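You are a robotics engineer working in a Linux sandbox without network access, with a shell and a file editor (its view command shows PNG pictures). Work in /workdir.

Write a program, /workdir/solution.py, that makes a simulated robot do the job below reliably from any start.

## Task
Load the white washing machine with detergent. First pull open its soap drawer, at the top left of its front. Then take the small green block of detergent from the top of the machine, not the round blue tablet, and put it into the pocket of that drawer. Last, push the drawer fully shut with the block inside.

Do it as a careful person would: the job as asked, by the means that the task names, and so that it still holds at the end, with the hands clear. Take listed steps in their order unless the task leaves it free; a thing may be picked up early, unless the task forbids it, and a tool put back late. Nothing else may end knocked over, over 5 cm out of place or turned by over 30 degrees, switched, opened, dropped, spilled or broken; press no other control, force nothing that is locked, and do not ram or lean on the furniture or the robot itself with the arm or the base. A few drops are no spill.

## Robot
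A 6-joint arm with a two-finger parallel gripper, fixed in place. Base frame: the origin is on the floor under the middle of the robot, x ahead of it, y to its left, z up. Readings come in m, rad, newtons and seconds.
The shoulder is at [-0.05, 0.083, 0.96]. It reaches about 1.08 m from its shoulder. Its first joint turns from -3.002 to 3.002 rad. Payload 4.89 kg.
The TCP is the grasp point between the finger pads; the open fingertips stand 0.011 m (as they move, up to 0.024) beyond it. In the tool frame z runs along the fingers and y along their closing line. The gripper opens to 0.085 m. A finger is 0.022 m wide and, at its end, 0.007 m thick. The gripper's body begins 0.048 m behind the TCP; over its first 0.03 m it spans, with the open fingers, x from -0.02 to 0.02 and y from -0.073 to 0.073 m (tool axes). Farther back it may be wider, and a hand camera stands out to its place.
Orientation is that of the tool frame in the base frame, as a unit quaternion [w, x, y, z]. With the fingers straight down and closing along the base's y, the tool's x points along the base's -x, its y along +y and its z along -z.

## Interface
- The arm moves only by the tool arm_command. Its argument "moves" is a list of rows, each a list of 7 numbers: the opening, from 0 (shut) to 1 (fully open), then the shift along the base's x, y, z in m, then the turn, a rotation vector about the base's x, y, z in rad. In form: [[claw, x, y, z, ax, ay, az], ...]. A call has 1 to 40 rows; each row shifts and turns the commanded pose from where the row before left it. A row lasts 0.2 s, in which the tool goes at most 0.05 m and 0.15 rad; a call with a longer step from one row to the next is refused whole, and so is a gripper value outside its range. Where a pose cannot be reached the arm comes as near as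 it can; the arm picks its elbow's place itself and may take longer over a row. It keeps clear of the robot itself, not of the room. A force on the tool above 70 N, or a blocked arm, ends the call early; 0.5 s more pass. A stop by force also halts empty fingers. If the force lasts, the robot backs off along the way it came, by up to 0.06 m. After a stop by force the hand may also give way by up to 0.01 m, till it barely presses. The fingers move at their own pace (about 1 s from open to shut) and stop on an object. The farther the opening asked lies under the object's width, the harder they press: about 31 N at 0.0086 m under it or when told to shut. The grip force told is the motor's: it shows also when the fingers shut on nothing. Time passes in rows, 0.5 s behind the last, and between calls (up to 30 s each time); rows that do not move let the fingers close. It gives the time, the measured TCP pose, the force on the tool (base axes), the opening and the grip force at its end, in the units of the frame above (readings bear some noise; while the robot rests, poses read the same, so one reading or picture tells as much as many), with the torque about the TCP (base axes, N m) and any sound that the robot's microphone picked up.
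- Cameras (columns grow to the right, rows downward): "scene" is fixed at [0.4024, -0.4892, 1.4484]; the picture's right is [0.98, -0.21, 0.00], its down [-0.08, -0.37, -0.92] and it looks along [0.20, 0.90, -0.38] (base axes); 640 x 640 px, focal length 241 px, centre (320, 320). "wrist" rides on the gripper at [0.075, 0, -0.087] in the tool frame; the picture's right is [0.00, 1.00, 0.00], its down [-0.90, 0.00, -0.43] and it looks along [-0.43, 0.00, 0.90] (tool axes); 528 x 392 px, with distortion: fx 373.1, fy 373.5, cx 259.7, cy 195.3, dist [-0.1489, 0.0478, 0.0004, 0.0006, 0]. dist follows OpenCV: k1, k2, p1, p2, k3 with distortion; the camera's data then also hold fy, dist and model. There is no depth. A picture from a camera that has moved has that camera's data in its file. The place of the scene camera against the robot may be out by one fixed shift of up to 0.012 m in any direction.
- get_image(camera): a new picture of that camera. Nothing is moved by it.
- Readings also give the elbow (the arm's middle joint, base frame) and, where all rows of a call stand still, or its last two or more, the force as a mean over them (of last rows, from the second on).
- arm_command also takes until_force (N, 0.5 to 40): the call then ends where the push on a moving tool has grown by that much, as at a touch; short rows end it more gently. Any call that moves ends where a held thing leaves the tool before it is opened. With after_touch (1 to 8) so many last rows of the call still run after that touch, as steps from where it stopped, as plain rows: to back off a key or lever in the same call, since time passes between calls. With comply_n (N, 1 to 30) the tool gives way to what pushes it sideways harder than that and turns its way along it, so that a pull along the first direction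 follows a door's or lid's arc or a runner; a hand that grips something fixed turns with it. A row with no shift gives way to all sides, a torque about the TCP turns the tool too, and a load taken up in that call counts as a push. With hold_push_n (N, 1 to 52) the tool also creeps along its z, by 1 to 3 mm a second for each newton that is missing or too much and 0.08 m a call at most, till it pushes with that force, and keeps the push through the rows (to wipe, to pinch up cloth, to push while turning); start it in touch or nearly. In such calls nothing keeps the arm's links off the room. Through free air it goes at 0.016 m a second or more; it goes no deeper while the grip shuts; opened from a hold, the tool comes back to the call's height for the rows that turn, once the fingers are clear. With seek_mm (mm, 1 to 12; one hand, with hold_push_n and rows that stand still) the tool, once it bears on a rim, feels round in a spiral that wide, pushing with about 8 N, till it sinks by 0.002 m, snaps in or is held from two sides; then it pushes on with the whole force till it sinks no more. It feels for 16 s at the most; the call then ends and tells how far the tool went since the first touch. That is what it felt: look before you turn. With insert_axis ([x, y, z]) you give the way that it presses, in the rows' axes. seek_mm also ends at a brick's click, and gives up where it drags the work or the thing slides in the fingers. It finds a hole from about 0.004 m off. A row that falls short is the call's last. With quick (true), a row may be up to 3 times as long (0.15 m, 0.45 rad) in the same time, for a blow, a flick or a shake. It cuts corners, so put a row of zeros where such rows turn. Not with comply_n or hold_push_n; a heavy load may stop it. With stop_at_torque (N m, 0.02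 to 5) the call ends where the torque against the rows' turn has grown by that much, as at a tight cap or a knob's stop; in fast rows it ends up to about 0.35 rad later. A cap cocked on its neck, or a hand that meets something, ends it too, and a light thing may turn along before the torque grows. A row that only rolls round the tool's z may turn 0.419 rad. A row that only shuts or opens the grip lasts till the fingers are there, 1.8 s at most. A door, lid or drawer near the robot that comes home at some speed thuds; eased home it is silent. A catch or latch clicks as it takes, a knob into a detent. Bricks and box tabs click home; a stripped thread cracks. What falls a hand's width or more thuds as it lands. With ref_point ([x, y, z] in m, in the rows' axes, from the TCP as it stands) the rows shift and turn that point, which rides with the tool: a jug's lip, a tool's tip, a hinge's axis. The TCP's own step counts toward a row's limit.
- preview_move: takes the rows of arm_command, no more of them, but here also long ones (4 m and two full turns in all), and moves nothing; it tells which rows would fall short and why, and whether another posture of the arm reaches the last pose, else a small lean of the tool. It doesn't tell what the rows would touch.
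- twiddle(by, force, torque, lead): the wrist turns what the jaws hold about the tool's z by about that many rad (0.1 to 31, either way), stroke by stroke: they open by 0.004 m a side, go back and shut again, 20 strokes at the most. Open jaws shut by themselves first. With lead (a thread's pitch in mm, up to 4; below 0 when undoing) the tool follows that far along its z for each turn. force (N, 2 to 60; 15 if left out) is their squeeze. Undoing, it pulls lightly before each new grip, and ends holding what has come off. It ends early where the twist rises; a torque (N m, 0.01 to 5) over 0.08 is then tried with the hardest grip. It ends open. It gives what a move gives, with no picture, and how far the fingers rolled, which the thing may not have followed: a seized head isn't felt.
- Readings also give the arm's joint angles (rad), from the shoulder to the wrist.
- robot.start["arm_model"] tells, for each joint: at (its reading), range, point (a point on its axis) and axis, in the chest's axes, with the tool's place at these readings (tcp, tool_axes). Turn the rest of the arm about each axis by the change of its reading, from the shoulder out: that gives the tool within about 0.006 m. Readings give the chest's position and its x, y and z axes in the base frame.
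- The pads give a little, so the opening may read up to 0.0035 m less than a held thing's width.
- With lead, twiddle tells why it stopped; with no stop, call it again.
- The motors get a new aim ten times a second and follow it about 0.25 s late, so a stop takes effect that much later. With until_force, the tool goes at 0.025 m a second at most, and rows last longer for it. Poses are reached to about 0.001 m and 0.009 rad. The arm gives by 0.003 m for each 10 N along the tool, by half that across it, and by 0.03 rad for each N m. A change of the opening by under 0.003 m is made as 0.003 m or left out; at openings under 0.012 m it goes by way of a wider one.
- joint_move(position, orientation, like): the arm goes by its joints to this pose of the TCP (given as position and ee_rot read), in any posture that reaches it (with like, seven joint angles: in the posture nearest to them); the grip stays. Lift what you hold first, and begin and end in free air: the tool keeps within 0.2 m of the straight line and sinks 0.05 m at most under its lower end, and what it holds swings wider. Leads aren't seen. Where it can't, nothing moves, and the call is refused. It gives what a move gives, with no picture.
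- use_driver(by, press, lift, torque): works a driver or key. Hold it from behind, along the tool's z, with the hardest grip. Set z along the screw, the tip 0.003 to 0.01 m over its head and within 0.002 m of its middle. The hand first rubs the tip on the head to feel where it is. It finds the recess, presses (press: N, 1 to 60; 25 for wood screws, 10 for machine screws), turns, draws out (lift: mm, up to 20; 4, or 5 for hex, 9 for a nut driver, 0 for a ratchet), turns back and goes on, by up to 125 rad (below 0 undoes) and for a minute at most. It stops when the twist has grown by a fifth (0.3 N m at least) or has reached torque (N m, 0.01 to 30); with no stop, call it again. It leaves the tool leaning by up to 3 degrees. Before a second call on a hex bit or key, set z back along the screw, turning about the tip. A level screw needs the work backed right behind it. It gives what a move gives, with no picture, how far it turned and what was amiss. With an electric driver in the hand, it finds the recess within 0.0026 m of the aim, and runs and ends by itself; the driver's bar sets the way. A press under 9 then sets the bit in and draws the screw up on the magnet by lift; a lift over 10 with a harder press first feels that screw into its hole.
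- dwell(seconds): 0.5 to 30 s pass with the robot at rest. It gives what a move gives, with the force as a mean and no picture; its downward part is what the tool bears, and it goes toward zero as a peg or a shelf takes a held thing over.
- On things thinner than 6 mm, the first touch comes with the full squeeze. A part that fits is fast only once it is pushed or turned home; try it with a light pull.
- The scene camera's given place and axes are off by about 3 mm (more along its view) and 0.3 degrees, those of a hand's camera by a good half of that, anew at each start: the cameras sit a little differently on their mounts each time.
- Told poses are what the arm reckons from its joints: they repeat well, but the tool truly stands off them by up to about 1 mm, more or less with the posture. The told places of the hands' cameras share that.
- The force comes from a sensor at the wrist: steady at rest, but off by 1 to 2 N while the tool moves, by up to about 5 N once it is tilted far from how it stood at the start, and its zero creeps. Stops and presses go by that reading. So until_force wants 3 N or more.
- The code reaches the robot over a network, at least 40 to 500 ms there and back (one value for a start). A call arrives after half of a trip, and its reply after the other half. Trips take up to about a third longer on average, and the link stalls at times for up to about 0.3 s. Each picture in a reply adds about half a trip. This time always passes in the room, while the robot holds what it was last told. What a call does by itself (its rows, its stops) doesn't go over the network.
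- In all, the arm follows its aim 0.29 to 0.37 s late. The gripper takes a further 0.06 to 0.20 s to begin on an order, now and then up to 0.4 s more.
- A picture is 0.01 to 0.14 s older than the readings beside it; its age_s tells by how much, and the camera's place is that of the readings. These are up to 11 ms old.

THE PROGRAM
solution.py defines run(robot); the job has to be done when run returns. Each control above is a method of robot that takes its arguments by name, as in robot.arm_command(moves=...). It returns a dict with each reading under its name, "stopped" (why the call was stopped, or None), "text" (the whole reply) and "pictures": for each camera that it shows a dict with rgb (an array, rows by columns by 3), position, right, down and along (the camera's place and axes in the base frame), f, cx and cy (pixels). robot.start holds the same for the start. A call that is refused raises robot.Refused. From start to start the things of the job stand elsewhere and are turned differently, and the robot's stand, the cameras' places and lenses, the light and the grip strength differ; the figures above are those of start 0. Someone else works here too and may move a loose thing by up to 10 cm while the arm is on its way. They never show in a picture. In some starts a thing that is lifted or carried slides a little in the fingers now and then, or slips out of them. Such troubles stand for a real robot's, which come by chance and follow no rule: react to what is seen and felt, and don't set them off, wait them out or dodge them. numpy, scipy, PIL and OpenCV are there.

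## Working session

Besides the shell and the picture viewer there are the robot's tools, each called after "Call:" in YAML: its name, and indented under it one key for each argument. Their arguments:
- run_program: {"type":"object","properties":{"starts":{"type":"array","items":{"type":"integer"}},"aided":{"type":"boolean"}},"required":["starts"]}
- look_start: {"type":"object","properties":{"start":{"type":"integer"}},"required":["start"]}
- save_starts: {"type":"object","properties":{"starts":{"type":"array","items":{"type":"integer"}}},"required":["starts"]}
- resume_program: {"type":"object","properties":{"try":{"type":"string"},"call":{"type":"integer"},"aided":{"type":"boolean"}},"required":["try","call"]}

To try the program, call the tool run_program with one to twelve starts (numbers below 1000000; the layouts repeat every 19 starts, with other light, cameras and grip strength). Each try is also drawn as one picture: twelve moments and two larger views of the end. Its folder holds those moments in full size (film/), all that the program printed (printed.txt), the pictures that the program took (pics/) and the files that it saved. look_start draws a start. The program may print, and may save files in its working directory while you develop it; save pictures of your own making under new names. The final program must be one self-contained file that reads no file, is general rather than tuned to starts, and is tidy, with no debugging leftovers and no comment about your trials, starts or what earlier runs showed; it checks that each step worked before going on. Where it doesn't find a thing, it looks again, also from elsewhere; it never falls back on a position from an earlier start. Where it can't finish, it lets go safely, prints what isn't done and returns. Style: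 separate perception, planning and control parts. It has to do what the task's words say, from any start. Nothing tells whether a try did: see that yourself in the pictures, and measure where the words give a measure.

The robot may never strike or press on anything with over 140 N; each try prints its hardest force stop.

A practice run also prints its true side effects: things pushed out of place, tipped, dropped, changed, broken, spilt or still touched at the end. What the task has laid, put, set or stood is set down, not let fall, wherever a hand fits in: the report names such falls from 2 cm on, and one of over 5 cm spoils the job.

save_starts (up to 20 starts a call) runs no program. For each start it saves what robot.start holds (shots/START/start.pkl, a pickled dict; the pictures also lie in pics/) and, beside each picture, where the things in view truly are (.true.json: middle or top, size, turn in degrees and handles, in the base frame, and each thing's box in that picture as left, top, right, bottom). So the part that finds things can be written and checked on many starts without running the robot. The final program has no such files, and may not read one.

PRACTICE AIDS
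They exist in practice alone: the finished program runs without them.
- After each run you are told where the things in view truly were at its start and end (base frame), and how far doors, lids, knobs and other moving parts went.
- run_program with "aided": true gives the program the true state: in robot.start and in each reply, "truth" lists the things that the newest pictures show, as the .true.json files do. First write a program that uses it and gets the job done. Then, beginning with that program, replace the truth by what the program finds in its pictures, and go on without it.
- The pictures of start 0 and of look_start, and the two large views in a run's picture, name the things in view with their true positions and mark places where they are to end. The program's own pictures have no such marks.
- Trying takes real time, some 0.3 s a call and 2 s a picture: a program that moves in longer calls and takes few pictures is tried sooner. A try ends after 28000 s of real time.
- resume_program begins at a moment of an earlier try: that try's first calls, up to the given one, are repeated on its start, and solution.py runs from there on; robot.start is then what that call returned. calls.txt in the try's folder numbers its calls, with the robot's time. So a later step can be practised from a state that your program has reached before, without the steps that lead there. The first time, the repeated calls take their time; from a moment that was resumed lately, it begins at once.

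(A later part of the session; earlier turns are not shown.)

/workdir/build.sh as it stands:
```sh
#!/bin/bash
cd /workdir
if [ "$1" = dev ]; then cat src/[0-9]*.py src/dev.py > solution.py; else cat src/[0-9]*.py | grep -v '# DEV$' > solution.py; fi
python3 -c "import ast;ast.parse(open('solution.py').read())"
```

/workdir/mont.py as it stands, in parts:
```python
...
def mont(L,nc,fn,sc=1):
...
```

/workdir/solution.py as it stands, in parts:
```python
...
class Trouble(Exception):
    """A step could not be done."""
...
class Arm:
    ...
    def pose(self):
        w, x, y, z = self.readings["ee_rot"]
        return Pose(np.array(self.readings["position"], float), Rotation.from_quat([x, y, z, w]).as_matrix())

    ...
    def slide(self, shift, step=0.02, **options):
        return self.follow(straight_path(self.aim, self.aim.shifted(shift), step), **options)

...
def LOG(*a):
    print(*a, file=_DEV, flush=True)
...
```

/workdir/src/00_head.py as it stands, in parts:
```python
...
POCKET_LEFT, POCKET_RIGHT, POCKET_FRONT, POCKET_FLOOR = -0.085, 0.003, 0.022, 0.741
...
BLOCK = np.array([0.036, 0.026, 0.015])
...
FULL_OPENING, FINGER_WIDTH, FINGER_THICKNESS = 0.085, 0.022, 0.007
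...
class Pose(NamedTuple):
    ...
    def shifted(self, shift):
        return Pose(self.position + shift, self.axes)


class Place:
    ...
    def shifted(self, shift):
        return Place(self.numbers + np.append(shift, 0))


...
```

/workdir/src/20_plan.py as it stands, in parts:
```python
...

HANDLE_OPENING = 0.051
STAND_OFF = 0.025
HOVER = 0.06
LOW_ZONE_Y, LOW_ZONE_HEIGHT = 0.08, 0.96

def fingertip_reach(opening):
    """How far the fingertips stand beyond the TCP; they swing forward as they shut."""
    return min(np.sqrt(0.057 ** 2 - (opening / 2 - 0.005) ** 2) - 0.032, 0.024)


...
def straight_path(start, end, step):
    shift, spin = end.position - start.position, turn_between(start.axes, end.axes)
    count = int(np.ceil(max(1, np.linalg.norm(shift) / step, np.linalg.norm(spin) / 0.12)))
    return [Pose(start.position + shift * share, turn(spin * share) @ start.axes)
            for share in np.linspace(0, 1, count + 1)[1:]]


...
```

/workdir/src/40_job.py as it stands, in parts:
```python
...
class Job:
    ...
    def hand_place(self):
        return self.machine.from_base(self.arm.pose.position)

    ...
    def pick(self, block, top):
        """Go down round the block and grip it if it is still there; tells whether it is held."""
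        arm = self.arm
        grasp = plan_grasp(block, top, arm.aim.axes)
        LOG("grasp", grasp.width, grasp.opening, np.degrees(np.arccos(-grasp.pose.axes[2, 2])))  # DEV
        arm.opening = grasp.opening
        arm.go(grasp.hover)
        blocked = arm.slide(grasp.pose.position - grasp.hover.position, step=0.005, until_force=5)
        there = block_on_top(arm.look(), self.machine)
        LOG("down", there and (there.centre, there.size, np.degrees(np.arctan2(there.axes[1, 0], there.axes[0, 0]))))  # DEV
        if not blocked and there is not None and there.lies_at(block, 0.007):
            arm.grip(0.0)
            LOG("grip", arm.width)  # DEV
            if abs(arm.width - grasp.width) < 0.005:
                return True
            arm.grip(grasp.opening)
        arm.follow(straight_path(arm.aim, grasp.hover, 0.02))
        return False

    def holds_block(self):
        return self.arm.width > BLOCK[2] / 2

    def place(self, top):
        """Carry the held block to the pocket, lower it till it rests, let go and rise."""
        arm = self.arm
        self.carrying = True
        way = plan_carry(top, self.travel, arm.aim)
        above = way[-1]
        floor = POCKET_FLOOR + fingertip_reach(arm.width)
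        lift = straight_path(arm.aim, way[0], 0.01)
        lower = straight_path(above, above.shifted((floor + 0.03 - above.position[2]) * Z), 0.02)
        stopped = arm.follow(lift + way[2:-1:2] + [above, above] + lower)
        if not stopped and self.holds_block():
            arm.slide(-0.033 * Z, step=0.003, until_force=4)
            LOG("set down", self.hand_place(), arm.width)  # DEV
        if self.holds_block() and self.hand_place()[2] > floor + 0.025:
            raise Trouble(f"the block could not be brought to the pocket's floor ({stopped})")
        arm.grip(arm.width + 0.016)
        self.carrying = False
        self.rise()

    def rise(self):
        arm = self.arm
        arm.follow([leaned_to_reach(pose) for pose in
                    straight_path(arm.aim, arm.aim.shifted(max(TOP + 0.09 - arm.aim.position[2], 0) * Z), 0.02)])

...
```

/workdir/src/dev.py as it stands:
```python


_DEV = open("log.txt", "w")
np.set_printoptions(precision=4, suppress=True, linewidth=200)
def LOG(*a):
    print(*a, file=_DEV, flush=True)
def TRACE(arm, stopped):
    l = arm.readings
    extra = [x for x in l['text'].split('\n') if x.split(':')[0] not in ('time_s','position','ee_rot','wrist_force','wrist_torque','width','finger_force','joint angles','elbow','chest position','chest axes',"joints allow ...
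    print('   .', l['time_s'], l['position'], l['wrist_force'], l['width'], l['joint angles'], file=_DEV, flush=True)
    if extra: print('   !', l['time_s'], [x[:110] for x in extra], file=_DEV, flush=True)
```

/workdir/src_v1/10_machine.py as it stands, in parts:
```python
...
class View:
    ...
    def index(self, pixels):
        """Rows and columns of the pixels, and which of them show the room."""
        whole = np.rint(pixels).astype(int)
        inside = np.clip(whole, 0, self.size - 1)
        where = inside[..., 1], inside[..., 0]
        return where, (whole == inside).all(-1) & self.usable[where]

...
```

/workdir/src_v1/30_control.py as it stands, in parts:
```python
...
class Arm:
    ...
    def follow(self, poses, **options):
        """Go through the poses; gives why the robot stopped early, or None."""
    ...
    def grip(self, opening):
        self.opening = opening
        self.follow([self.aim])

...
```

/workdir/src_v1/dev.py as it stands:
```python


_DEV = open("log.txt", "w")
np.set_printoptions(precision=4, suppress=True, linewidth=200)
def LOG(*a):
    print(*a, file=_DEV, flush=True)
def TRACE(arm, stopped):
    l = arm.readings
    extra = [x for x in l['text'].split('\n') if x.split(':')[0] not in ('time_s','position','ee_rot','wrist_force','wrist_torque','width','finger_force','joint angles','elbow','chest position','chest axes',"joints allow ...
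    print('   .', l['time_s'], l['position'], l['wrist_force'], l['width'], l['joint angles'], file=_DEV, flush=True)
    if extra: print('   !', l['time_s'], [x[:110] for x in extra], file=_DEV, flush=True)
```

Call:
run_program:
  starts: [22,25,28,29,30,32,34,36]

```text
start 22: the program ran to its end; ended at 128 s after 51 calls; force stops 0; side effects: none; picture: runs/008_start22/film.png
truly, at the start (base frame, m): washing machine soap drawer middle [0.418, 0.794, 0.77], slid to 0.0 (shut 0.0, open 0.2); laundry tablet middle [0.349, 0.856, 0.857], turned 127.0 degrees; washing machine power button middle [0.597, 0.498, 0.76], slid to -0.0 (shut 0.0, open 0.002)
truly, at the end (base frame, m): washing machine soap drawer middle [0.418, 0.794, 0.77], slid to -0.0 (shut 0.0, open 0.2); washing machine program dial middle [0.481, 0.601, 0.776], turned to 0.0 degrees (shut 0.0, open 315.0)
truly, parts that move: washing machine soap drawer slides from 0 (shut) to 200 (open) mm: 0 at the start, 0 to 199.8 on the way, -0 at the end; washing machine power button slides from 0 (shut) to 2 (open) mm: -0 at the start, -0 to -0 on the way, -0 at the end; washing machine program dial turns from 0 (shut) to 315 (open) degrees: 0 at the start, 0 to 0 on the way, 0 at the end; water softener regen button slides from 0 (shut) to 4 (open) mm: -0 at the start, -0 to -0 on the way, -0 at the end; washing machine door turns from 0 (shut) to 92 (open) degrees: 0 at the start, 0 to 0 on the way, 0 at the end; salt lid turns from 0 (shut) to 85 (open) degrees: -0 at the start, -0 to -0 on the way, -0 at the end
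Done: the block is in the pocket and the drawer is shut.

start 25: the program ran to its end; ended at 102 s after 42 calls; force stops 0; side effects: none; picture: runs/008_start25/film.png
truly, at the start (base frame, m): washing machine soap drawer middle [0.489, 0.794, 0.77], slid to 0.0 (shut 0.0, open 0.2); laundry tablet middle [0.616, 0.704, 0.857], turned -85.0 degrees
truly, at the end (base frame, m): washing machine soap drawer middle [0.489, 0.794, 0.77], slid to 0.0 (shut 0.0, open 0.2); washing machine program dial middle [0.552, 0.601, 0.776], turned to 0.0 degrees (shut 0.0, open 315.0)
truly, parts that move: washing machine soap drawer slides from 0 (shut) to 200 (open) mm: 0 at the start, 0 to 200 on the way, 0 at the end; washing machine program dial turns from 0 (shut) to 315 (open) degrees: 0 at the start, 0 to 0 on the way, 0 at the end; washing machine power button slides from 0 (shut) to 2 (open) mm: -0 at the start, -0 to -0 on the way, -0 at the end; washing machine door turns from 0 (shut) to 92 (open) degrees: 0 at the start, 0 to 0 on the way, 0 at the end; salt lid turns from 0 (shut) to 85 (open) degrees: -0 at the start, -0 to -0 on the way, -0 at the end; washing machine start button slides from 0 (shut) to 2 (open) mm: -0 at the start, -0 to -0 on the way, -0 at the end; washing machine water valve turns from 0 (shut) to 90 (open) degrees: 90 at the start, 90 to 90 on the way, 90 at the end
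Done: the block is in the pocket and the drawer is shut.

start 28: the program ran to its end; ended at 115 s after 43 calls; force stops 0; side effects: none; picture: runs/008_start28/film.png
truly, at the start (base frame, m): washing machine soap drawer middle [0.418, 0.865, 0.77], slid to 0.0 (shut 0.0, open 0.2); laundry tablet middle [0.604, 0.714, 0.857], turned -139.0 degrees; washing machine power button middle [0.597, 0.568, 0.76], slid to -0.0 (shut 0.0, open 0.002); washing machine start button middle [0.671, 0.494, 0.76], slid to -0.0 (shut 0.0, open 0.002); washing machine program dial middle [0.481, 0.672, 0.776], turned to 0.0 degrees (shut 0.0, open 315.0); used blue cloth middle [0.713, 0.614, 0.865], its own corners [[0.745, 0.718, 0.851], [0.774, 0.648, 0.851], [0.751, 0.511, 0.851], [0.714, 0.656, 0.852]], 33% lying open
truly, at the end (base frame, m): washing machine soap drawer middle [0.418, 0.865, 0.77], slid to 0.0 (shut 0.0, open 0.2); washing machine program dial middle [0.481, 0.672, 0.776], turned to 0.0 degrees (shut 0.0, open 315.0)
truly, parts that move: washing machine soap drawer slides from 0 (shut) to 200 (open) mm: 0 at the start, 0 to 199.9 on the way, 0 at the end; washing machine power button slides from 0 (shut) to 2 (open) mm: -0 at the start, -0 to -0 on the way, -0 at the end; washing machine start button slides from 0 (shut) to 2 (open) mm: -0 at the start, -0 to -0 on the way, -0 at the end; washing machine program dial turns from 0 (shut) to 315 (open) degrees: 0 at the start, 0 to 0 on the way, 0 at the end; water softener regen button slides from 0 (shut) to 4 (open) mm: -0 at the start, -0 to -0 on the way, -0 at the end; washing machine door turns from 0 (shut) to 92 (open) degrees: 0 at the start, 0 to 0 on the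 way, 0 at the end; salt lid turns from 0 (shut) to 85 (open) degrees: -0 at the start, -0 to -0 on the way, -0 at the end; tumble dryer water tank slides from 0 (shut) to 200 (open) mm: 0 at the start, 0 to 0 on the way, 0 at the end
Done: the block is in the pocket and the drawer is shut.

start 29: the program ran to its end; ended at 119 s after 41 calls; force stops 0; side effects: none; picture: runs/008_start29/film.png
truly, at the start (base frame, m): washing machine soap drawer middle [0.454, 0.829, 0.77], slid to 0.0 (shut 0.0, open 0.2)
truly, at the end (base frame, m): washing machine soap drawer middle [0.454, 0.829, 0.77], slid to 0.0 (shut 0.0, open 0.2); washing machine program dial middle [0.517, 0.637, 0.776], turned to 0.0 degrees (shut 0.0, open 315.0)
truly, parts that move: washing machine soap drawer slides from 0 (shut) to 200 (open) mm: 0 at the start, 0 to 200 on the way, 0 at the end; washing machine program dial turns from 0 (shut) to 315 (open) degrees: 0 at the start, 0 to 0 on the way, 0 at the end; washing machine power button slides from 0 (shut) to 2 (open) mm: -0 at the start, -0 to -0 on the way, -0 at the end; washing machine door turns from 0 (shut) to 92 (open) degrees: 0 at the start, 0 to 0 on the way, 0 at the end; salt lid turns from 0 (shut) to 85 (open) degrees: -0 at the start, -0 to -0 on the way, -0 at the end; washing machine start button slides from 0 (shut) to 2 (open) mm: -0 at the start, -0 to -0 on the way, -0 at the end; tumble dryer water tank slides from 0 (shut) to 200 (open) mm: 0 at the start, 0 to 0 on the way, 0 at the end
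Done: the block is in the pocket and the drawer is shut.

start 30: the program ran to its end; ended at 121 s after 42 calls; force stops 0; side effects: none; picture: runs/008_start30/film.png
truly, at the start (base frame, m): washing machine soap drawer middle [0.454, 0.829, 0.77], slid to 0.0 (shut 0.0, open 0.2); laundry tablet middle [0.543, 0.769, 0.857], turned -161.0 degrees; washing machine program dial middle [0.517, 0.637, 0.776], turned to 0.0 degrees (shut 0.0, open 315.0)
truly, at the end (base frame, m): washing machine soap drawer middle [0.454, 0.829, 0.77], slid to -0.0 (shut 0.0, open 0.2); washing machine program dial middle [0.517, 0.637, 0.776], turned to 0.0 degrees (shut 0.0, open 315.0)
truly, parts that move: washing machine soap drawer slides from 0 (shut) to 200 (open) mm: 0 at the start, 0 to 200 on the way, -0 at the end; washing machine program dial turns from 0 (shut) to 315 (open) degrees: 0 at the start, 0 to 0 on the way, 0 at the end; washing machine power button slides from 0 (shut) to 2 (open) mm: -0 at the start, -0 to -0 on the way, -0 at the end; washing machine door turns from 0 (shut) to 92 (open) degrees: 0 at the start, 0 to 0 on the way, 0 at the end; salt lid turns from 0 (shut) to 85 (open) degrees: -0 at the start, -0 to -0 on the way, -0 at the end; washing machine start button slides from 0 (shut) to 2 (open) mm: -0 at the start, -0 to -0 on the way, -0 at the end
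Done: the block is in the pocket and the drawer is shut.

start 32: the program ran to its end; ended at 116 s after 41 calls; force stops 0; side effects: none; picture: runs/008_start32/film.png
truly, at the start (base frame, m): washing machine soap drawer middle [0.489, 0.865, 0.77], slid to 0.0 (shut 0.0, open 0.2); laundry tablet middle [0.572, 0.812, 0.857], turned 45.0 degrees; washing machine power button middle [0.667, 0.568, 0.76], slid to -0.0 (shut 0.0, open 0.002)
truly, at the end (base frame, m): washing machine soap drawer middle [0.489, 0.865, 0.77], slid to 0.0 (shut 0.0, open 0.2); washing machine program dial middle [0.552, 0.672, 0.776], turned to 0.0 degrees (shut 0.0, open 315.0)
truly, parts that move: washing machine soap drawer slides from 0 (shut) to 200 (open) mm: 0 at the start, 0 to 200 on the way, 0 at the end; washing machine power button slides from 0 (shut) to 2 (open) mm: -0 at the start, -0 to -0 on the way, -0 at the end; washing machine program dial turns from 0 (shut) to 315 (open) degrees: 0 at the start, 0 to 0 on the way, 0 at the end; water softener regen button slides from 0 (shut) to 4 (open) mm: -0 at the start, -0 to -0 on the way, -0 at the end; washing machine door turns from 0 (shut) to 92 (open) degrees: 0 at the start, 0 to 0 on the way, 0 at the end; salt lid turns from 0 (shut) to 85 (open) degrees: -0 at the start, -0 to -0 on the way, -0 at the end; washing machine start button slides from 0 (shut) to 2 (open) mm: -0 at the start, -0 to -0 on the way, -0 at the end
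Done: the block is in the pocket and the drawer is shut.

start 34: the program ran to its end; ended at 114 s after 41 calls; force stops 0; side effects: none; picture: runs/008_start34/film.png
truly, at the start (base frame, m): washing machine soap drawer middle [0.454, 0.829, 0.77], slid to 0.0 (shut 0.0, open 0.2); laundry tablet middle [0.528, 0.735, 0.857], turned -61.0 degrees
truly, at the end (base frame, m): washing machine soap drawer middle [0.454, 0.829, 0.77], slid to 0.0 (shut 0.0, open 0.2); washing machine program dial middle [0.517, 0.637, 0.776], turned to 0.0 degrees (shut 0.0, open 315.0)
truly, parts that move: washing machine soap drawer slides from 0 (shut) to 200 (open) mm: 0 at the start, 0 to 200 on the way, 0 at the end; washing machine program dial turns from 0 (shut) to 315 (open) degrees: 0 at the start, 0 to 0 on the way, 0 at the end; washing machine power button slides from 0 (shut) to 2 (open) mm: -0 at the start, -0 to -0 on the way, -0 at the end; washing machine door turns from 0 (shut) to 92 (open) degrees: 0 at the start, 0 to 0 on the way, 0 at the end; salt lid turns from 0 (shut) to 85 (open) degrees: -0 at the start, -0 to -0 on the way, -0 at the end; washing machine start button slides from 0 (shut) to 2 (open) mm: -0 at the start, -0 to -0 on the way, -0 at the end
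Done: the block is in the pocket and the drawer is shut.

start 36: the program ran to its end; ended at 120 s after 41 calls; force stops 0; side effects: none; picture: runs/008_start36/film.png
truly, at the start (base frame, m): washing machine soap drawer middle [0.489, 0.794, 0.77], slid to 0.0 (shut 0.0, open 0.2); laundry tablet middle [0.646, 0.619, 0.857], turned 151.0 degrees
truly, at the end (base frame, m): washing machine soap drawer middle [0.489, 0.794, 0.77], slid to -0.0 (shut 0.0, open 0.2); washing machine program dial middle [0.552, 0.601, 0.776], turned to 0.0 degrees (shut 0.0, open 315.0)
truly, parts that move: washing machine soap drawer slides from 0 (shut) to 200 (open) mm: 0 at the start, 0 to 200 on the way, -0 at the end; washing machine program dial turns from 0 (shut) to 315 (open) degrees: 0 at the start, 0 to 0 on the way, 0 at the end; washing machine power button slides from 0 (shut) to 2 (open) mm: -0 at the start, -0 to -0 on the way, -0 at the end; washing machine door turns from 0 (shut) to 92 (open) degrees: 0 at the start, 0 to 0 on the way, 0 at the end; salt lid turns from 0 (shut) to 85 (open) degrees: -0 at the start, -0 to -0 on the way, -0 at the end; washing machine start button slides from 0 (shut) to 2 (open) mm: -0 at the start, -0 to -0 on the way, -0 at the end; tumble dryer water tank slides from 0 (shut) to 200 (open) mm: 0 at the start, 0 to 0 on the way, 0 at the end
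Done: the block is in the pocket and the drawer is shut.
```

```bash
cd /workdir && cat > lg.sh <<'E'
#!/bin/bash
for d in "$@"; do echo -n "== $(basename $d): "; grep -v '^   \.' $d/log.txt | grep -v 'changed by as much' | sed -e 's/array(//g; s/np.float64//g; s/[()]//g; s/, 0.8575\], \[0.036, 0.026, 0.015\]/]/; s/; the commanded.*//' | sed -E 's/([0-9]\.[0-9]{4})[0-9]+/\1/g; s/([0-9][0-9])\.[0-9]+$/\1/' | grep -v -E '^(front|near)' | cut -c1-120 | tr '\n' '|' | tr -s ' '; echo; done
E
./lg.sh runs/008_*
```

```text
== 008_start22: touch -0.0027|pulled 0.2 0.0276|seen travel 0.2020|survey [0.3472, 0.8557], 124|hover [0.3487, 0.8552], 127|grasp 0.026 0.05 9.9999|down [0.3854, 0.7844], 128|survey [0.3838, 0.7839], 128|hover [0.3845, 0.7841], 128|grasp 0.026 0.05 0.0|down [0.3847, 0.7837], 128|grip 0.026|set down [-0.0419 -0.0891 0.7656] 0.026|pushed -0.0002|seen travel 0.0055|
== 008_start25: touch -0.0001|pulled 0.2 0.0276|seen travel 0.2000|survey [0.6181, 0.7035], 91|hover [0.6151, 0.7048], 95|grasp 0.026 0.05 4.9999|down [0.6146, 0.7047], 94|grip 0.026|set down [-0.0412 -0.0885 0.77 ] 0.026|pushed -0.0001|seen travel 0.0015|
== 008_start28: touch -0.0016|pulled 0.2 0.0275|seen travel 0.2010|survey [0.6008, 0.7184], 40|hover [0.6013, 0.7166], 40|grasp 0.026 0.05 4.9999|down [0.6012, 0.7163], 42|grip 0.026|set down [-0.0412 -0.089 0.7689] 0.026|pushed -7.7113e-05|seen travel 0.0025|
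== 008_start29: touch 0.0007|pulled 0.2 0.0275|seen travel 0.1990|survey [0.578 , 0.6563], 50|hover [0.5771, 0.6554], 51|grasp 0.026 0.05 0.0|down [0.5773, 0.6553], 50|grip 0.0259|set down [-0.0412 -0.0889 0.7678] 0.0259|pushed -6.7593e-05|seen travel 0.0005|
== 008_start30: touch -0.0028|pulled 0.2 0.0276|seen travel 0.2020|survey [0.5442, 0.7688], 19|hover [0.5425, 0.7675], 18|grasp 0.026 0.05 9.9999|down [0.5425, 0.7672], 19|grip 0.026|set down [-0.0412 -0.0883 0.7731] 0.026|pushed -0.0001|seen travel 0.0055|
== 008_start32: touch -0.0010|pulled 0.2 0.028|seen travel 0.2010|survey [0.5728, 0.8153], 47|hover [0.5726, 0.8138], 45|grasp 0.026 0.05 20|down [0.5737, 0.8143], 45|grip 0.0259|set down [-0.0402 -0.0896 0.7773] 0.0259|pushed -0.0001|seen travel 0.0030|
== 008_start34: touch -0.0017|pulled 0.2 0.028|seen travel 0.2010|survey [0.5274, 0.7375], 118|hover [0.5257, 0.7358], 118|grasp 0.026 0.05 0.0|down [0.5262, 0.735 ], 118|grip 0.026|set down [-0.0418 -0.0886 0.7685] 0.026|pushed -0.0005|seen travel 0.0040|
== 008_start36: touch -0.0008|pulled 0.2 0.028|seen travel 0.2010|survey [0.6459, 0.621 ], 150|hover [0.6473, 0.6188], 150|grasp 0.026 0.05 0.0|down [0.6476, 0.6187], 150|grip 0.026|set down [-0.0415 -0.0888 0.7703] 0.026|pushed -6.2823e-05|seen travel 0.0010|
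```

View /workdir/runs/008_start22/film.png

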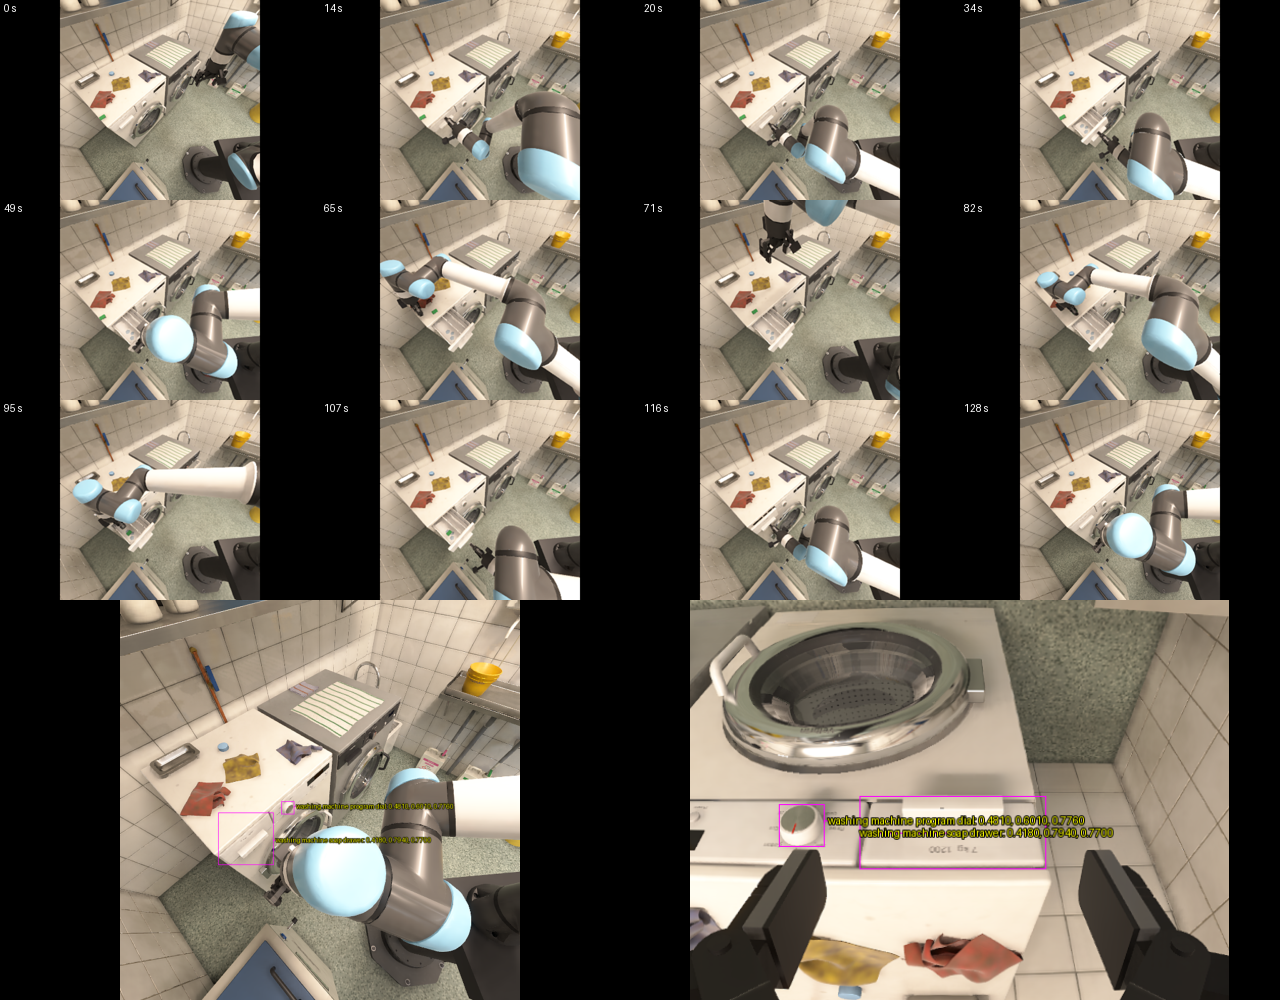

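```bash
cd /workdir && ls runs/008_start22 runs/008_start22/pics | head -50; cat mont.py
```

```text
runs/008_start22:
calls.txt
film
film.png
log.txt
pics
printed.txt
solution.py

runs/008_start22/pics:
000_scene.json
000_scene.png
000_wrist.json
000_wrist.png
003_wrist.json
003_wrist.png
005_wrist.json
005_wrist.png
027_wrist.json
027_wrist.png
029_wrist.json
029_wrist.png
032_wrist.json
032_wrist.png
035_wrist.json
035_wrist.png
040_wrist.json
040_wrist.png
043_wrist.json
043_wrist.png
047_wrist.json
047_wrist.png
057_wrist.json
057_wrist.png
069_wrist.json
069_wrist.png
import sys,numpy as np
from PIL import Image
def mont(L,nc,fn,sc=1):
    L=[np.array(Image.open(a).convert('RGB')) if isinstance(a,str) else a for a in L]
    h=max(a.shape[0] for a in L);w=max(a.shape[1] for a in L)
    nr=(len(L)+nc-1)//nc
    M=np.zeros((nr*h,nc*w,3),np.uint8)
    for i,a in enumerate(L): M[i//nc*h:i//nc*h+a.shape[0],i%nc*w:i%nc*w+a.shape[1]]=a
    im=Image.fromarray(M)
    if sc!=1: im=im.resize((int(im.width*sc),int(im.height*sc)),Image.LANCZOS)
    im.save(fn)
if __name__=='__main__': mont(sys.argv[3:],int(sys.argv[1]),'/workdir/m.png',float(sys.argv[2]))
```

```bash
cd /workdir && cat > pk.py <<'E'
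import sys,glob,numpy as np,cv2
from PIL import Image
from mont import mont
ims=[]
for d in sys.argv[1:]:
    F=sorted(glob.glob(d+'/pics/*wrist.png'))
    a=np.array(Image.open(F[-2]).convert('RGB'))[::-1,::-1][70:392,130:410].copy()
    cv2.putText(a,d.split('start')[1],(5,30),0,1,(255,0,0),2)
    ims.append(a)
mont(ims,6,'m.png',0.6)
E
python3 pk.py runs/007_* runs/008_*
```

```text
(no output)
```

View /workdir/m.png

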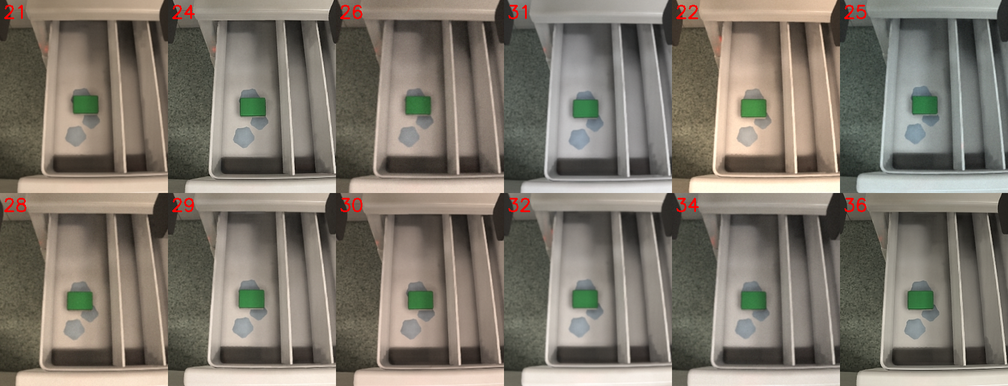

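```bash
cd /workdir && python3 - <<'E'
import glob,numpy as np,cv2
from PIL import Image
from mont import mont
ims=[]
for d in sorted(glob.glob('runs/00[678]_*')):
    F=sorted(glob.glob(d+'/pics/*wrist.png'))
    a=np.array(Image.open(F[4]).convert('RGB'))[::-1,::-1][60:392].copy()
    cv2.putText(a,d.split('start')[1],(5,40),0,1.4,(255,0,0),3)
    ims.append(a)
mont(ims,4,'m.png',0.55)
E
```

```text
(no output)
```

View /workdir/m.png

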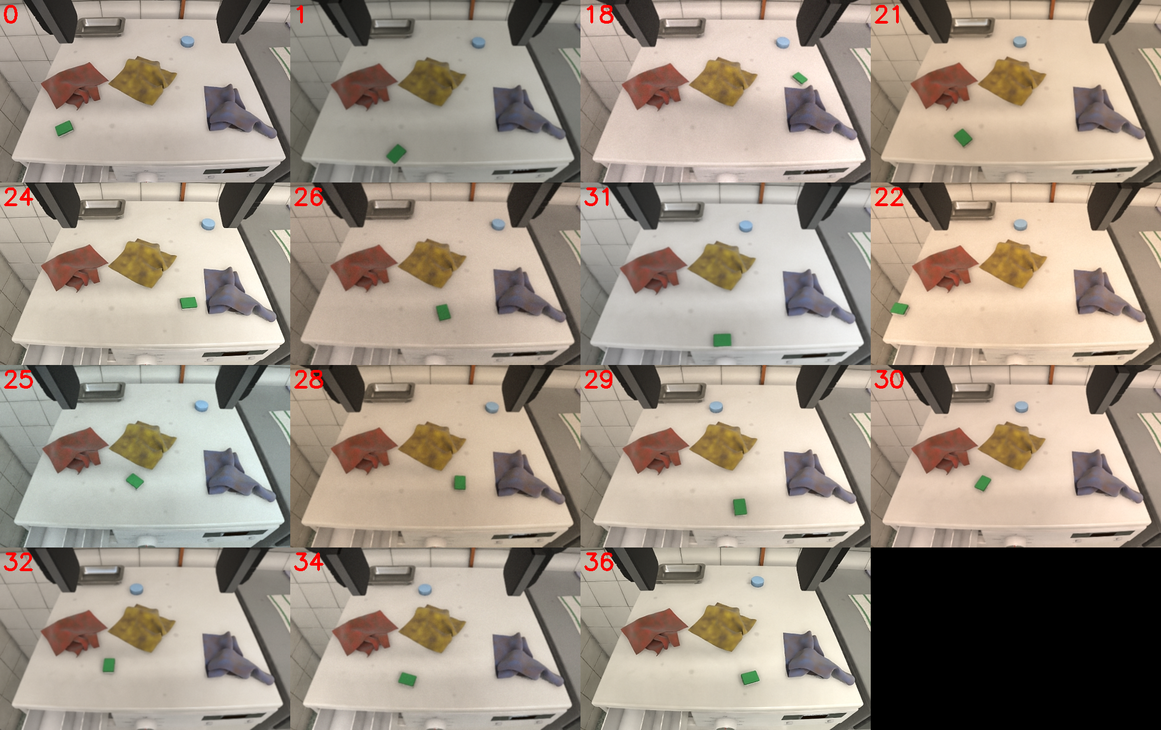

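```bash
cd /workdir && python3 - <<'E'
def sub(path, old, new):
    s=open(path).read()
    assert s.count(old)==1, (path, old, s.count(old))
    open(path,'w').write(s.replace(old,new))
J='src/40_job.py'
sub(J,'''        blocked = arm.slide(grasp.pose.position - grasp.hover.position, step=0.005, until_force=5)
''','''        if arm.slide(grasp.pose.position - grasp.hover.position, step=0.005, until_force=5):
            arm.slide(0.003 * Z)
        deep_enough = np.linalg.norm(arm.pose.position - grasp.pose.position) < 0.008
''')
sub(J,"if not blocked and there is not None","if deep_enough and there is not None")
sub(J,"- above.position[2]) * Z), 0.02)","- above.position[2]) * Z), 0.03)")
sub(J,"lift + way[2:-1:2] + [above, above] + lower","lift + way[3:-1:3] + [above] + lower")
E
cat > inject.py <<'E'

_orig_guess = guess_machine
_n = [0]
def guess_machine(views, count=4):
    _n[0] += 1
    g = _orig_guess(views, count)
    LOG("guess call", _n[0], len(views), [p.numbers for p in g])
    return [] if _n[0] <= 2 else g
_orig_carry = plan_carry
def plan_carry(top, travel, held):
    _JOB[0].arm.slide(0.03 * Z)
    raise Trouble("injected")
_JOB = []
_oi = Job.__init__
def _init(self, robot):
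    _oi(self, robot); _JOB.append(self)
Job.__init__ = _init
E
./build.sh dev; cat inject.py >> solution.py
```

```text
(no output)
```

Call:
run_program:
  starts: [23,37]

```text
start 23: the program ran to its end; ended at 85 s after 38 calls; force stops 0; side effects: none; picture: runs/009_start23/film.png
truly, at the start (base frame, m): washing machine soap drawer middle [0.489, 0.794, 0.77], slid to 0.0 (shut 0.0, open 0.2); laundry tablet middle [0.652, 0.639, 0.857], turned 14.0 degrees; washing machine start button middle [0.741, 0.424, 0.76], slid to -0.0 (shut 0.0, open 0.002)
truly, at the end (base frame, m): washing machine soap drawer middle [0.347, 0.653, 0.77], slid to 0.1999 (shut 0.0, open 0.2); laundry tablet middle [0.651, 0.641, 0.857], turned 15.0 degrees; washing machine soap drawer inside top [0.332, 0.7, 0.741], turned -45.0 degrees; used yellow cloth middle [0.725, 0.774, 0.859], its own corners [[0.702, 0.827, 0.851], [0.745, 0.827, 0.857], [0.772, 0.863, 0.852], [0.637, 0.835, 0.853]], 43% lying open; used blue cloth middle [0.784, 0.543, 0.865], its own corners [[0.816, 0.648, 0.851], [0.844, 0.577, 0.851], [0.821, 0.44, 0.851], [0.784, 0.586, 0.852]], 33% lying open; washing machine program dial middle [0.552, 0.602, 0.776], turned to 0.0 degrees (shut 0.0, open 315.0); used red cloth middle [0.567, 0.888, 0.862], its own corners [[0.529, 0.823, 0.851], [0.59, 0.804, 0.856], [0.646, 0.844, 0.851], [0.494, 0.862, 0.851]], 38% lying open; soak tablet middle [0.822, 0.903, 0.859], turned -45.0 degrees; tumble dryer water tank middle [0.905, 0.337, 0.768], slid to 0.0 (shut 0.0, open 0.2); laundry tablet dish middle [0.77, 1.054, 0.865], turned -45.0 degrees; washing machine water valve middle [1.013, 0.872, 1.063], turned to 90.0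 degrees (shut 0.0, open 90.0)
truly, parts that move: washing machine soap drawer slides from 0 (shut) to 200 (open) mm: 0 at the start, 0 to 199.9 on the way, 199.9 at the end; washing machine start button slides from 0 (shut) to 2 (open) mm: -0 at the start, -0 to -0 on the way, -0 at the end; washing machine program dial turns from 0 (shut) to 315 (open) degrees: 0 at the start, 0 to 0 on the way, 0 at the end; washing machine power button slides from 0 (shut) to 2 (open) mm: -0 at the start, -0 to -0 on the way, -0 at the end; washing machine door turns from 0 (shut) to 92 (open) degrees: 0 at the start, 0 to 0 on the way, 0 at the end; tumble dryer water tank slides from 0 (shut) to 200 (open) mm: 0 at the start, 0 to 0 on the way, 0 at the end; washing machine water valve turns from 0 (shut) to 90 (open) degrees: 90 at the start, 90 to 90 on the way, 90 at the end
Stopped: injected. Not done: put the block in the pocket, shut the drawer.

start 37: the program ran to its end; ended at 88 s after 38 calls; force stops 0; side effects: none; picture: runs/009_start37/film.png
truly, at the start (base frame, m): washing machine soap drawer middle [0.829, -0.1, 0.77], slid to 0.0 (shut 0.0, open 0.2); laundry tablet middle [0.667, -0.477, 0.857], turned 171.0 degrees; washing machine program dial middle [0.637, -0.163, 0.776], turned to 0.0 degrees (shut 0.0, open 315.0); used blue cloth middle [0.578, -0.395, 0.865], its own corners [[0.683, -0.427, 0.851], [0.612, -0.456, 0.851], [0.476, -0.433, 0.851], [0.621, -0.395, 0.852]], 33% lying open; washing machine power button middle [0.533, -0.278, 0.76], slid to -0.0 (shut 0.0, open 0.002); washing machine start button middle [0.459, -0.353, 0.76], slid to -0.0 (shut 0.0, open 0.002); used yellow cloth middle [0.809,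 -0.336, 0.859], its own corners [[0.862, -0.314, 0.851], [0.862, -0.356, 0.857], [0.898, -0.383, 0.852], [0.87, -0.249, 0.853]], 43% lying open; used red cloth middle [0.923, -0.179, 0.862], its own corners [[0.858, -0.14, 0.851], [0.84, -0.201, 0.856], [0.879, -0.257, 0.851], [0.897, -0.105, 0.851]], 38% lying open
truly, at the end (base frame, m): washing machine soap drawer middle [0.688, 0.041, 0.77], slid to 0.1999 (shut 0.0, open 0.2); laundry tablet middle [0.667, -0.477, 0.857], turned 171.0 degrees; used blue cloth middle [0.578, -0.395, 0.865], its own corners [[0.683, -0.427, 0.851], [0.612, -0.456, 0.851], [0.476, -0.433, 0.851], [0.621, -0.395, 0.852]], 33% lying open; soak tablet middle [0.793, -0.578, 0.859], turned -135.0 degrees; used yellow cloth middle [0.809, -0.336, 0.859], its own corners [[0.862, -0.314, 0.851], [0.862, -0.356, 0.857], [0.898, -0.383, 0.852], [0.87, -0.249, 0.853]], 43% lying open; washing machine water valve middle [0.907, -0.624, 1.063], turned to 90.0 degrees (shut 0.0, open 90.0); tumble dryer water tank middle [0.372, -0.516, 0.768], slid to 0.0 (shut 0.0, open 0.2); washing machine program dial middle [0.637, -0.163, 0.776], turned to 0.0 degrees (shut 0.0, open 315.0); used red cloth middle [0.923, -0.179, 0.862], its own corners [[0.858, -0.14, 0.851], [0.84, -0.201, 0.856], [0.879, -0.257, 0.851], [0.897, -0.105, 0.851]], 38% lying open; dry tea towel middle [0.353, -0.764, 0.851], its own corners [[0.386, -0.487, 0.851], [0.088, -0.787, 0.851], [0.319, -1.031, 0.851], [0.618, -0.73, 0.852]], 100% lying open; laundry tablet dish middle [1.089, -0.382, 0.865], turned -135.0 degrees
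truly, parts that move: washing machine soap drawer slides from 0 (shut) to 200 (open) mm: 0 at the start, 0 to 200 on the way, 199.9 at the end; washing machine program dial turns from 0 (shut) to 315 (open) degrees: 0 at the start, 0 to 0 on the way, 0 at the end; washing machine power button slides from 0 (shut) to 2 (open) mm: -0 at the start, -0 to -0 on the way, -0 at the end; washing machine start button slides from 0 (shut) to 2 (open) mm: -0 at the start, -0 to -0 on the way, -0 at the end; washing machine door turns from 0 (shut) to 92 (open) degrees: 0 at the start, 0 to 0 on the way, 0 at the end; salt lid turns from 0 (shut) to 85 (open) degrees: -0 at the start, -0 to -0 on the way, -0 at the end; tumble dryer water tank slides from 0 (shut) to 200 (open) mm: 0 at the start, 0 to 0 on the way, 0 at the end; washing machine water valve turns from 0 (shut) to 90 (open) degrees: 90 at the start, 90 to 90 on the way, 90 at the end
Stopped: injected. Not done: put the block in the pocket, shut the drawer.
```

```bash
cd /workdir && ./build.sh dev && grep -c injected solution.py; for d in runs/009_*; do echo $d; grep -E '^(guess|front|near)' $d/log.txt | cut -c1-200; done; ./lg.sh runs/009_* | sed 's/guess call[^|]*|//g'
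```

```text
0
runs/009_start23
guess call 1 2 [array([0.415 , 0.7475, 0.    , 5.5195]), array([0.865 , 0.29  , 0.    , 5.4761]), array([0.43  , 0.74  , 0.    , 4.9959])]
guess call 2 3 [array([0.4225, 0.74  , 0.    , 5.5195])]
guess call 3 4 [array([0.4375, 0.74  , 0.    , 5.4978]), array([0.37  , 0.6575, 0.    , 5.7605])]
front [0.4375 0.74   0.     5.4978] [0.4288 0.7427 0.     5.5008] 0.9750889679715302
near [0.4278 0.7425 0.     5.5017] 0.8995215311004785
runs/009_start37
guess call 1 2 [array([ 0.7675, -0.0325,  0.    ,  3.9496])]
guess call 2 3 [array([ 0.7675, -0.0325,  0.    ,  3.9487]), array([ 0.7225, -0.1525,  0.    ,  3.5785])]
guess call 3 4 [array([ 0.7825, -0.0325,  0.    ,  3.927 ])]
front [ 0.7825 -0.0325  0.      3.927 ] [ 0.7744 -0.0353  0.      3.9338] 0.8375451263537906
near [ 0.7744 -0.0353  0.      3.9339] 0.8502415458937198
== 009_start23: touch 0.0015|pulled 0.2 0.0276|seen travel 0.1985|survey [0.6525, 0.644 ], 15|hover [0.6517, 0.6417], 14|grasp 0.026 0.05 0.0|down [0.6512, 0.6415], 14|grip 0.026|
== 009_start37: touch -0.0038|pulled 0.2 0.028|seen travel 0.2040|survey [ 0.6689, -0.4757, 0.8575], [0.036, 0.026, 0.015], 4.5635|hover [ 0.6675, -0.4769, 0.8575], [0.036, 0.026, 0.015], 170|grasp 0.026 0.05 0.0|down [ 0.6672, -0.4766, 0.8575], [0.036, 0.026, 0.015], 170|grip 0.0259|
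```

```bash
cd /workdir && cat src/40_job.py
```

```text
# ---------------------------------------------------------------- the job's steps

class Job:
    def __init__(self, robot):
        self.arm = Arm(robot)
        self.machine = None
        self.pitch = None
        self.travel = 0.0
        self.carrying = False

    def hand_place(self):
        return self.machine.from_base(self.arm.pose.position)

    def go(self, pose):
        """Go to a pose; deep over the machine, where things may hang above it, the hand stays low."""
        ends = self.machine.from_base([self.arm.aim.position, pose.position])
        deep, near = ends[np.argsort(-ends[:, 1])]
        if deep[1] > LOW_ZONE_Y and near[2] > LOW_ZONE_HEIGHT:
            axes = pose.axes if ends[1, 1] > ends[0, 1] else self.arm.aim.axes
            self.arm.go(leaned_to_reach(Pose(self.machine.to_base([deep[0], LOW_ZONE_Y, LOW_ZONE_HEIGHT]), axes)))
        self.arm.go(pose)

    def look(self, eye, target):
        self.arm.opening = FULL_OPENING
        self.go(camera_pose(self.machine, eye, target))
        return self.arm.look()

    def locate_machine(self):
        """Guess the machine's place from afar, then measure it from near; look around if it is not found."""
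        pictures = self.arm.robot.start["pictures"]
        views = [View(pictures["scene"]), View(pictures["wrist"]).hide_hand()]
        for bearing in (0.0, 0.8, 1.6, -0.8, -1.6, None):
            for guess in guess_machine(views)[:2]:
                front = self.arm.look(camera_pose(guess, *FRONT_VIEW))
                place, agreement = find_machine(front, guess)
                LOG("front", guess.numbers, place.numbers, agreement)  # DEV
                if agreement > 0.6:
                    near = self.arm.look(camera_pose(place, *HANDLE_VIEW))
                    place, agreement = fit_machine([front, near], place)
                    LOG("near", place.numbers, agreement)  # DEV
                    if agreement > 0.6:
                        self.machine, self.pitch = place, choose_pitch(place)
                        return
            if bearing is not None:
                views = views[1:] + [self.arm.look(search_pose(bearing))]
                views.insert(0, self.arm.look_at_scene())
        raise Trouble("the white washing machine was not found")

    def see_drawer(self):
        """Measure in a picture how far the drawer stands out."""
        for view in DRAWER_VIEWS:
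            travel = drawer_travel(self.look(*view), self.machine)
            LOG("seen travel", travel)  # DEV
            if travel is not None:
                return travel
        return None

    def felt_travel(self):
        """How far the drawer stands out, with the shut fingers on its handle."""
        return (push_pose(self.machine, self.pitch, 0).position - self.arm.pose.position) @ self.machine.inward

    def come_before_handle(self):
        ready = push_pose(self.machine, self.pitch, self.travel + STAND_OFF)
        self.arm.opening = 0.0
        self.go(ready.shifted(0.13 * Z))
        self.arm.go(ready)

    def leave_handle(self):
        self.arm.follow(straight_path(self.arm.aim, push_pose(self.machine, self.pitch, self.travel + STAND_OFF), 0.02))
        self.arm.slide(0.15 * Z, step=0.04)

    def feel_front(self):
        """Touch the shut drawer's handle and correct the machine's place by it; tells whether it was there."""
        inward = self.machine.inward
        touched = self.arm.slide((STAND_OFF + 0.012) * inward, step=0.003, until_force=4)
        gap = self.felt_travel()
        LOG("touch", gap)  # DEV
        self.arm.slide(-0.008 * inward)
        if not touched or abs(gap) > 0.012:
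            return False
        self.machine, self.travel = self.machine.shifted(-gap * inward), 0.0
        return True

    def holds_handle(self):
        return 0.02 < self.arm.width < 0.04

    def pull_handle(self):
        """Pinch the handle and pull it to the end stop; tells whether it held to the end."""
        arm, inward = self.arm, self.machine.inward
        arm.grip(HANDLE_OPENING)
        arm.follow(straight_path(arm.aim, pinch_pose(self.machine, self.pitch, self.travel), 0.005), until_force=8)
        arm.grip(0.0)
        shut_at = self.hand_place()[1] + self.travel
        if self.holds_handle():
            arm.slide(-min(0.015, STROKE - self.travel) * inward, step=0.002)
        for _ in range(3):
            self.travel = min(shut_at - self.hand_place()[1], STROKE)
            if not self.holds_handle() or self.travel > STROKE - 0.005:
                break
            arm.slide(-(STROKE + 0.002 - self.travel) * inward, step=0.005, until_force=8)
        LOG("pulled", self.travel, arm.width)  # DEV
        held = self.holds_handle() and self.travel > STROKE - 0.015
        arm.grip(HANDLE_OPENING)
        return held

    def open_drawer(self):
        for _ in range(4):
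            self.come_before_handle()
            held = (self.travel > 0.01 or self.feel_front()) and self.pull_handle()
            self.leave_handle()
            seen = self.see_drawer()
            if held and (seen is None or abs(seen - self.travel) < 0.015):
                return
            if seen is not None:
                self.travel = np.clip(seen, 0, STROKE)
                if seen > STROKE - 0.015:
                    return
        raise Trouble("the drawer did not come open")

    def search_top(self, top):
        """Look over the machine's top, from further places if need be, till the block is seen."""
        for eye, target in TOP_VIEWS:
            view = self.look(eye, target)
            top.add(view)
            block = block_on_top(view, self.machine)
            LOG("survey", block and (block.centre, block.size, np.degrees(np.arctan2(block.axes[1, 0], block.axes[0, 0]))))  # DEV
            if block is not None:
                return block
        return None

    def hover_over(self, block, top):
        """Follow the block, which may be moved, till it lies still under the hand; None if it is lost."""
        for _ in range(4):
            self.arm.opening = FULL_OPENING
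            self.go(plan_grasp(block, top, self.arm.aim.axes).hover)
            view = self.arm.look()
            top.add(view)
            expected, block = block, block_on_top(view, self.machine)
            LOG("hover", block and (block.centre, block.size, np.degrees(np.arctan2(block.axes[1, 0], block.axes[0, 0]))))  # DEV
            if block is None or block.lies_at(expected, 0.012):
                return block
        return None

    def pick(self, block, top):
        """Go down round the block and grip it if it is still there; tells whether it is held."""
        arm = self.arm
        grasp = plan_grasp(block, top, arm.aim.axes)
        LOG("grasp", grasp.width, grasp.opening, np.degrees(np.arccos(-grasp.pose.axes[2, 2])))  # DEV
        arm.opening = grasp.opening
        arm.go(grasp.hover)
        if arm.slide(grasp.pose.position - grasp.hover.position, step=0.005, until_force=5):
            arm.slide(0.003 * Z)
        deep_enough = np.linalg.norm(arm.pose.position - grasp.pose.position) < 0.008
        there = block_on_top(arm.look(), self.machine)
        LOG("down", there and (there.centre, there.size, np.degrees(np.arctan2(there.axes[1, 0], there.axes[0, 0]))))  # DEV
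        if deep_enough and there is not None and there.lies_at(block, 0.007):
            arm.grip(0.0)
            LOG("grip", arm.width)  # DEV
            if abs(arm.width - grasp.width) < 0.005:
                return True
            arm.grip(grasp.opening)
        arm.follow(straight_path(arm.aim, grasp.hover, 0.02))
        return False

    def holds_block(self):
        return self.arm.width > BLOCK[2] / 2

    def place(self, top):
        """Carry the held block to the pocket, lower it till it rests, let go and rise."""
        arm = self.arm
        self.carrying = True
        way = plan_carry(top, self.travel, arm.aim)
        above = way[-1]
        floor = POCKET_FLOOR + fingertip_reach(arm.width)
        lift = straight_path(arm.aim, way[0], 0.01)
        lower = straight_path(above, above.shifted((floor + 0.03 - above.position[2]) * Z), 0.03)
        stopped = arm.follow(lift + way[3:-1:3] + [above] + lower)
        if not stopped and self.holds_block():
            arm.slide(-0.033 * Z, step=0.003, until_force=4)
            LOG("set down", self.hand_place(), arm.width)  # DEV
        if self.holds_block() and self.hand_place()[2] > floor + 0.025:
            raise Trouble(f"the block could not be brought to the pocket's floor ({stopped})")
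        arm.grip(arm.width + 0.016)
        self.carrying = False
        self.rise()

    def rise(self):
        arm = self.arm
        arm.follow([leaned_to_reach(pose) for pose in
                    straight_path(arm.aim, arm.aim.shifted(max(TOP + 0.09 - arm.aim.position[2], 0) * Z), 0.02)])

    def pocket_is_loaded(self):
        return any(block_in_pocket(self.look(*view), self.machine, self.travel) for view in POCKET_VIEWS)

    def load_block(self):
        for _ in range(10):
            top = TopMap(self.machine)
            seen = self.search_top(top)
            if seen is not None:
                block = self.hover_over(seen, top)
                if block is None or not self.pick(block, top):
                    continue
                self.place(top)
            if self.pocket_is_loaded():
                return
            if seen is None:
                raise Trouble("the green block was not found")
        raise Trouble("the green block did not get into the pocket")

    def push_drawer(self, force):
        """Push the drawer in with the shut fingers, easing it home, and feel how far it still stands out."""
        arm, inward = self.arm, self.machine.inward
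        if not arm.slide((self.travel + STAND_OFF - 0.015) * inward, step=0.005, until_force=force):
            arm.slide(0.03 * inward, step=0.0015, until_force=force)
        self.travel = self.felt_travel()
        LOG("pushed", self.travel)  # DEV

    def shut_drawer(self):
        for force in (18, 28, 38):
            self.come_before_handle()
            self.push_drawer(force)
            self.leave_handle()
            seen = self.see_drawer()
            if seen is not None and seen > max(self.travel, 0) + 0.01:
                self.travel = seen
            elif self.travel < 0.001:
                return
        raise Trouble("the drawer did not go fully shut")

    def let_go(self):
        """Set down whatever is held, open the hand and draw it back."""
        arm = self.arm
        if self.carrying and self.holds_block():
            arm.slide(-0.2 * Z, step=0.004, until_force=4)
        arm.grip(min(arm.width + 0.016, FULL_OPENING))
        arm.slide(-HOVER * arm.aim.axes[:, 2], step=0.005, until_force=10)
        self.rise()


def run(robot):
    job = Job(robot)
    steps = [("find the machine", job.locate_machine), ("open the drawer", job.open_drawer),
             ("put the block in the pocket", job.load_block), ("shut the drawer", job.shut_drawer)]
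    for index, (_, step) in enumerate(steps):
        try:
            step()
        except (Trouble, robot.Refused) as trouble:
            print(f"Stopped: {trouble}. Not done: {', '.join(name for name, _ in steps[index:])}.")
            with suppress(robot.Refused):
                job.let_go()
            return
    print("Done: the block is in the pocket and the drawer is shut.")
```

```bash
cd /workdir && python3 - <<'E'
s=open('src/40_job.py').read()
a=s.index('    def holds_block'); b=s.index('    def rise')
s=s[:a]+'''    def holds_block(self):
        """Let the fingers come to rest, and tell whether the block is between them."""
        self.arm.grip(0.0)
        return self.arm.width > BLOCK[2] / 2

    def place(self, top):
        """Carry the held block to the pocket, lower it till it rests, let go and rise."""
        arm = self.arm
        self.carrying = True
        way = plan_carry(top, self.travel, arm.aim)
        above = way[-1]
        drop = above.position[2] - (POCKET_FLOOR + fingertip_reach(arm.width) + SET_DOWN)
        lift = straight_path(arm.aim, way[0], 0.01)
        lower = straight_path(above, above.shifted(-drop * Z), 0.03)
        stopped = arm.follow(lift + way[3:-1:3] + [above] + lower)
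        if not stopped:
            arm.slide(-(SET_DOWN + 0.003) * Z, step=0.003, until_force=4)
            LOG("set down", self.hand_place(), arm.width)  # DEV
        elif self.holds_block():
            raise Trouble(f"the block could not be brought to the pocket ({stopped})")
        LOG("release at", self.hand_place(), arm.width)  # DEV
        arm.grip(arm.width + RELEASE)
        self.carrying = False
        self.rise()

'''+s[b:]
s=s.replace("arm.grip(min(arm.width + 0.016, FULL_OPENING))","arm.grip(min(arm.width + RELEASE, FULL_OPENING))")
s=s.replace("for force in (18, 28, 38):","for force in (18, 28, 40):")
open('src/40_job.py','w').write(s)
p=open('src/20_plan.py').read()
p=p.replace("HANDLE_OPENING = 0.051\nSTAND_OFF = 0.025\nHOVER = 0.06\n","""HANDLE_OPENING = 0.051  # the opening with which the fingers go round the handle
STAND_OFF = 0.025  # how far before the handle the fingers come down
HOVER = 0.06  # how far from its grasp the hand takes a near look at the block
SET_DOWN = 0.035  # the last part of the way down, on which the hand feels for the pocket's floor
RELEASE = 0.016  # how much the fingers open to let go
""")
open('src/20_plan.py','w').write(p)
E
./build.sh dev
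```

```text
(no output)
```

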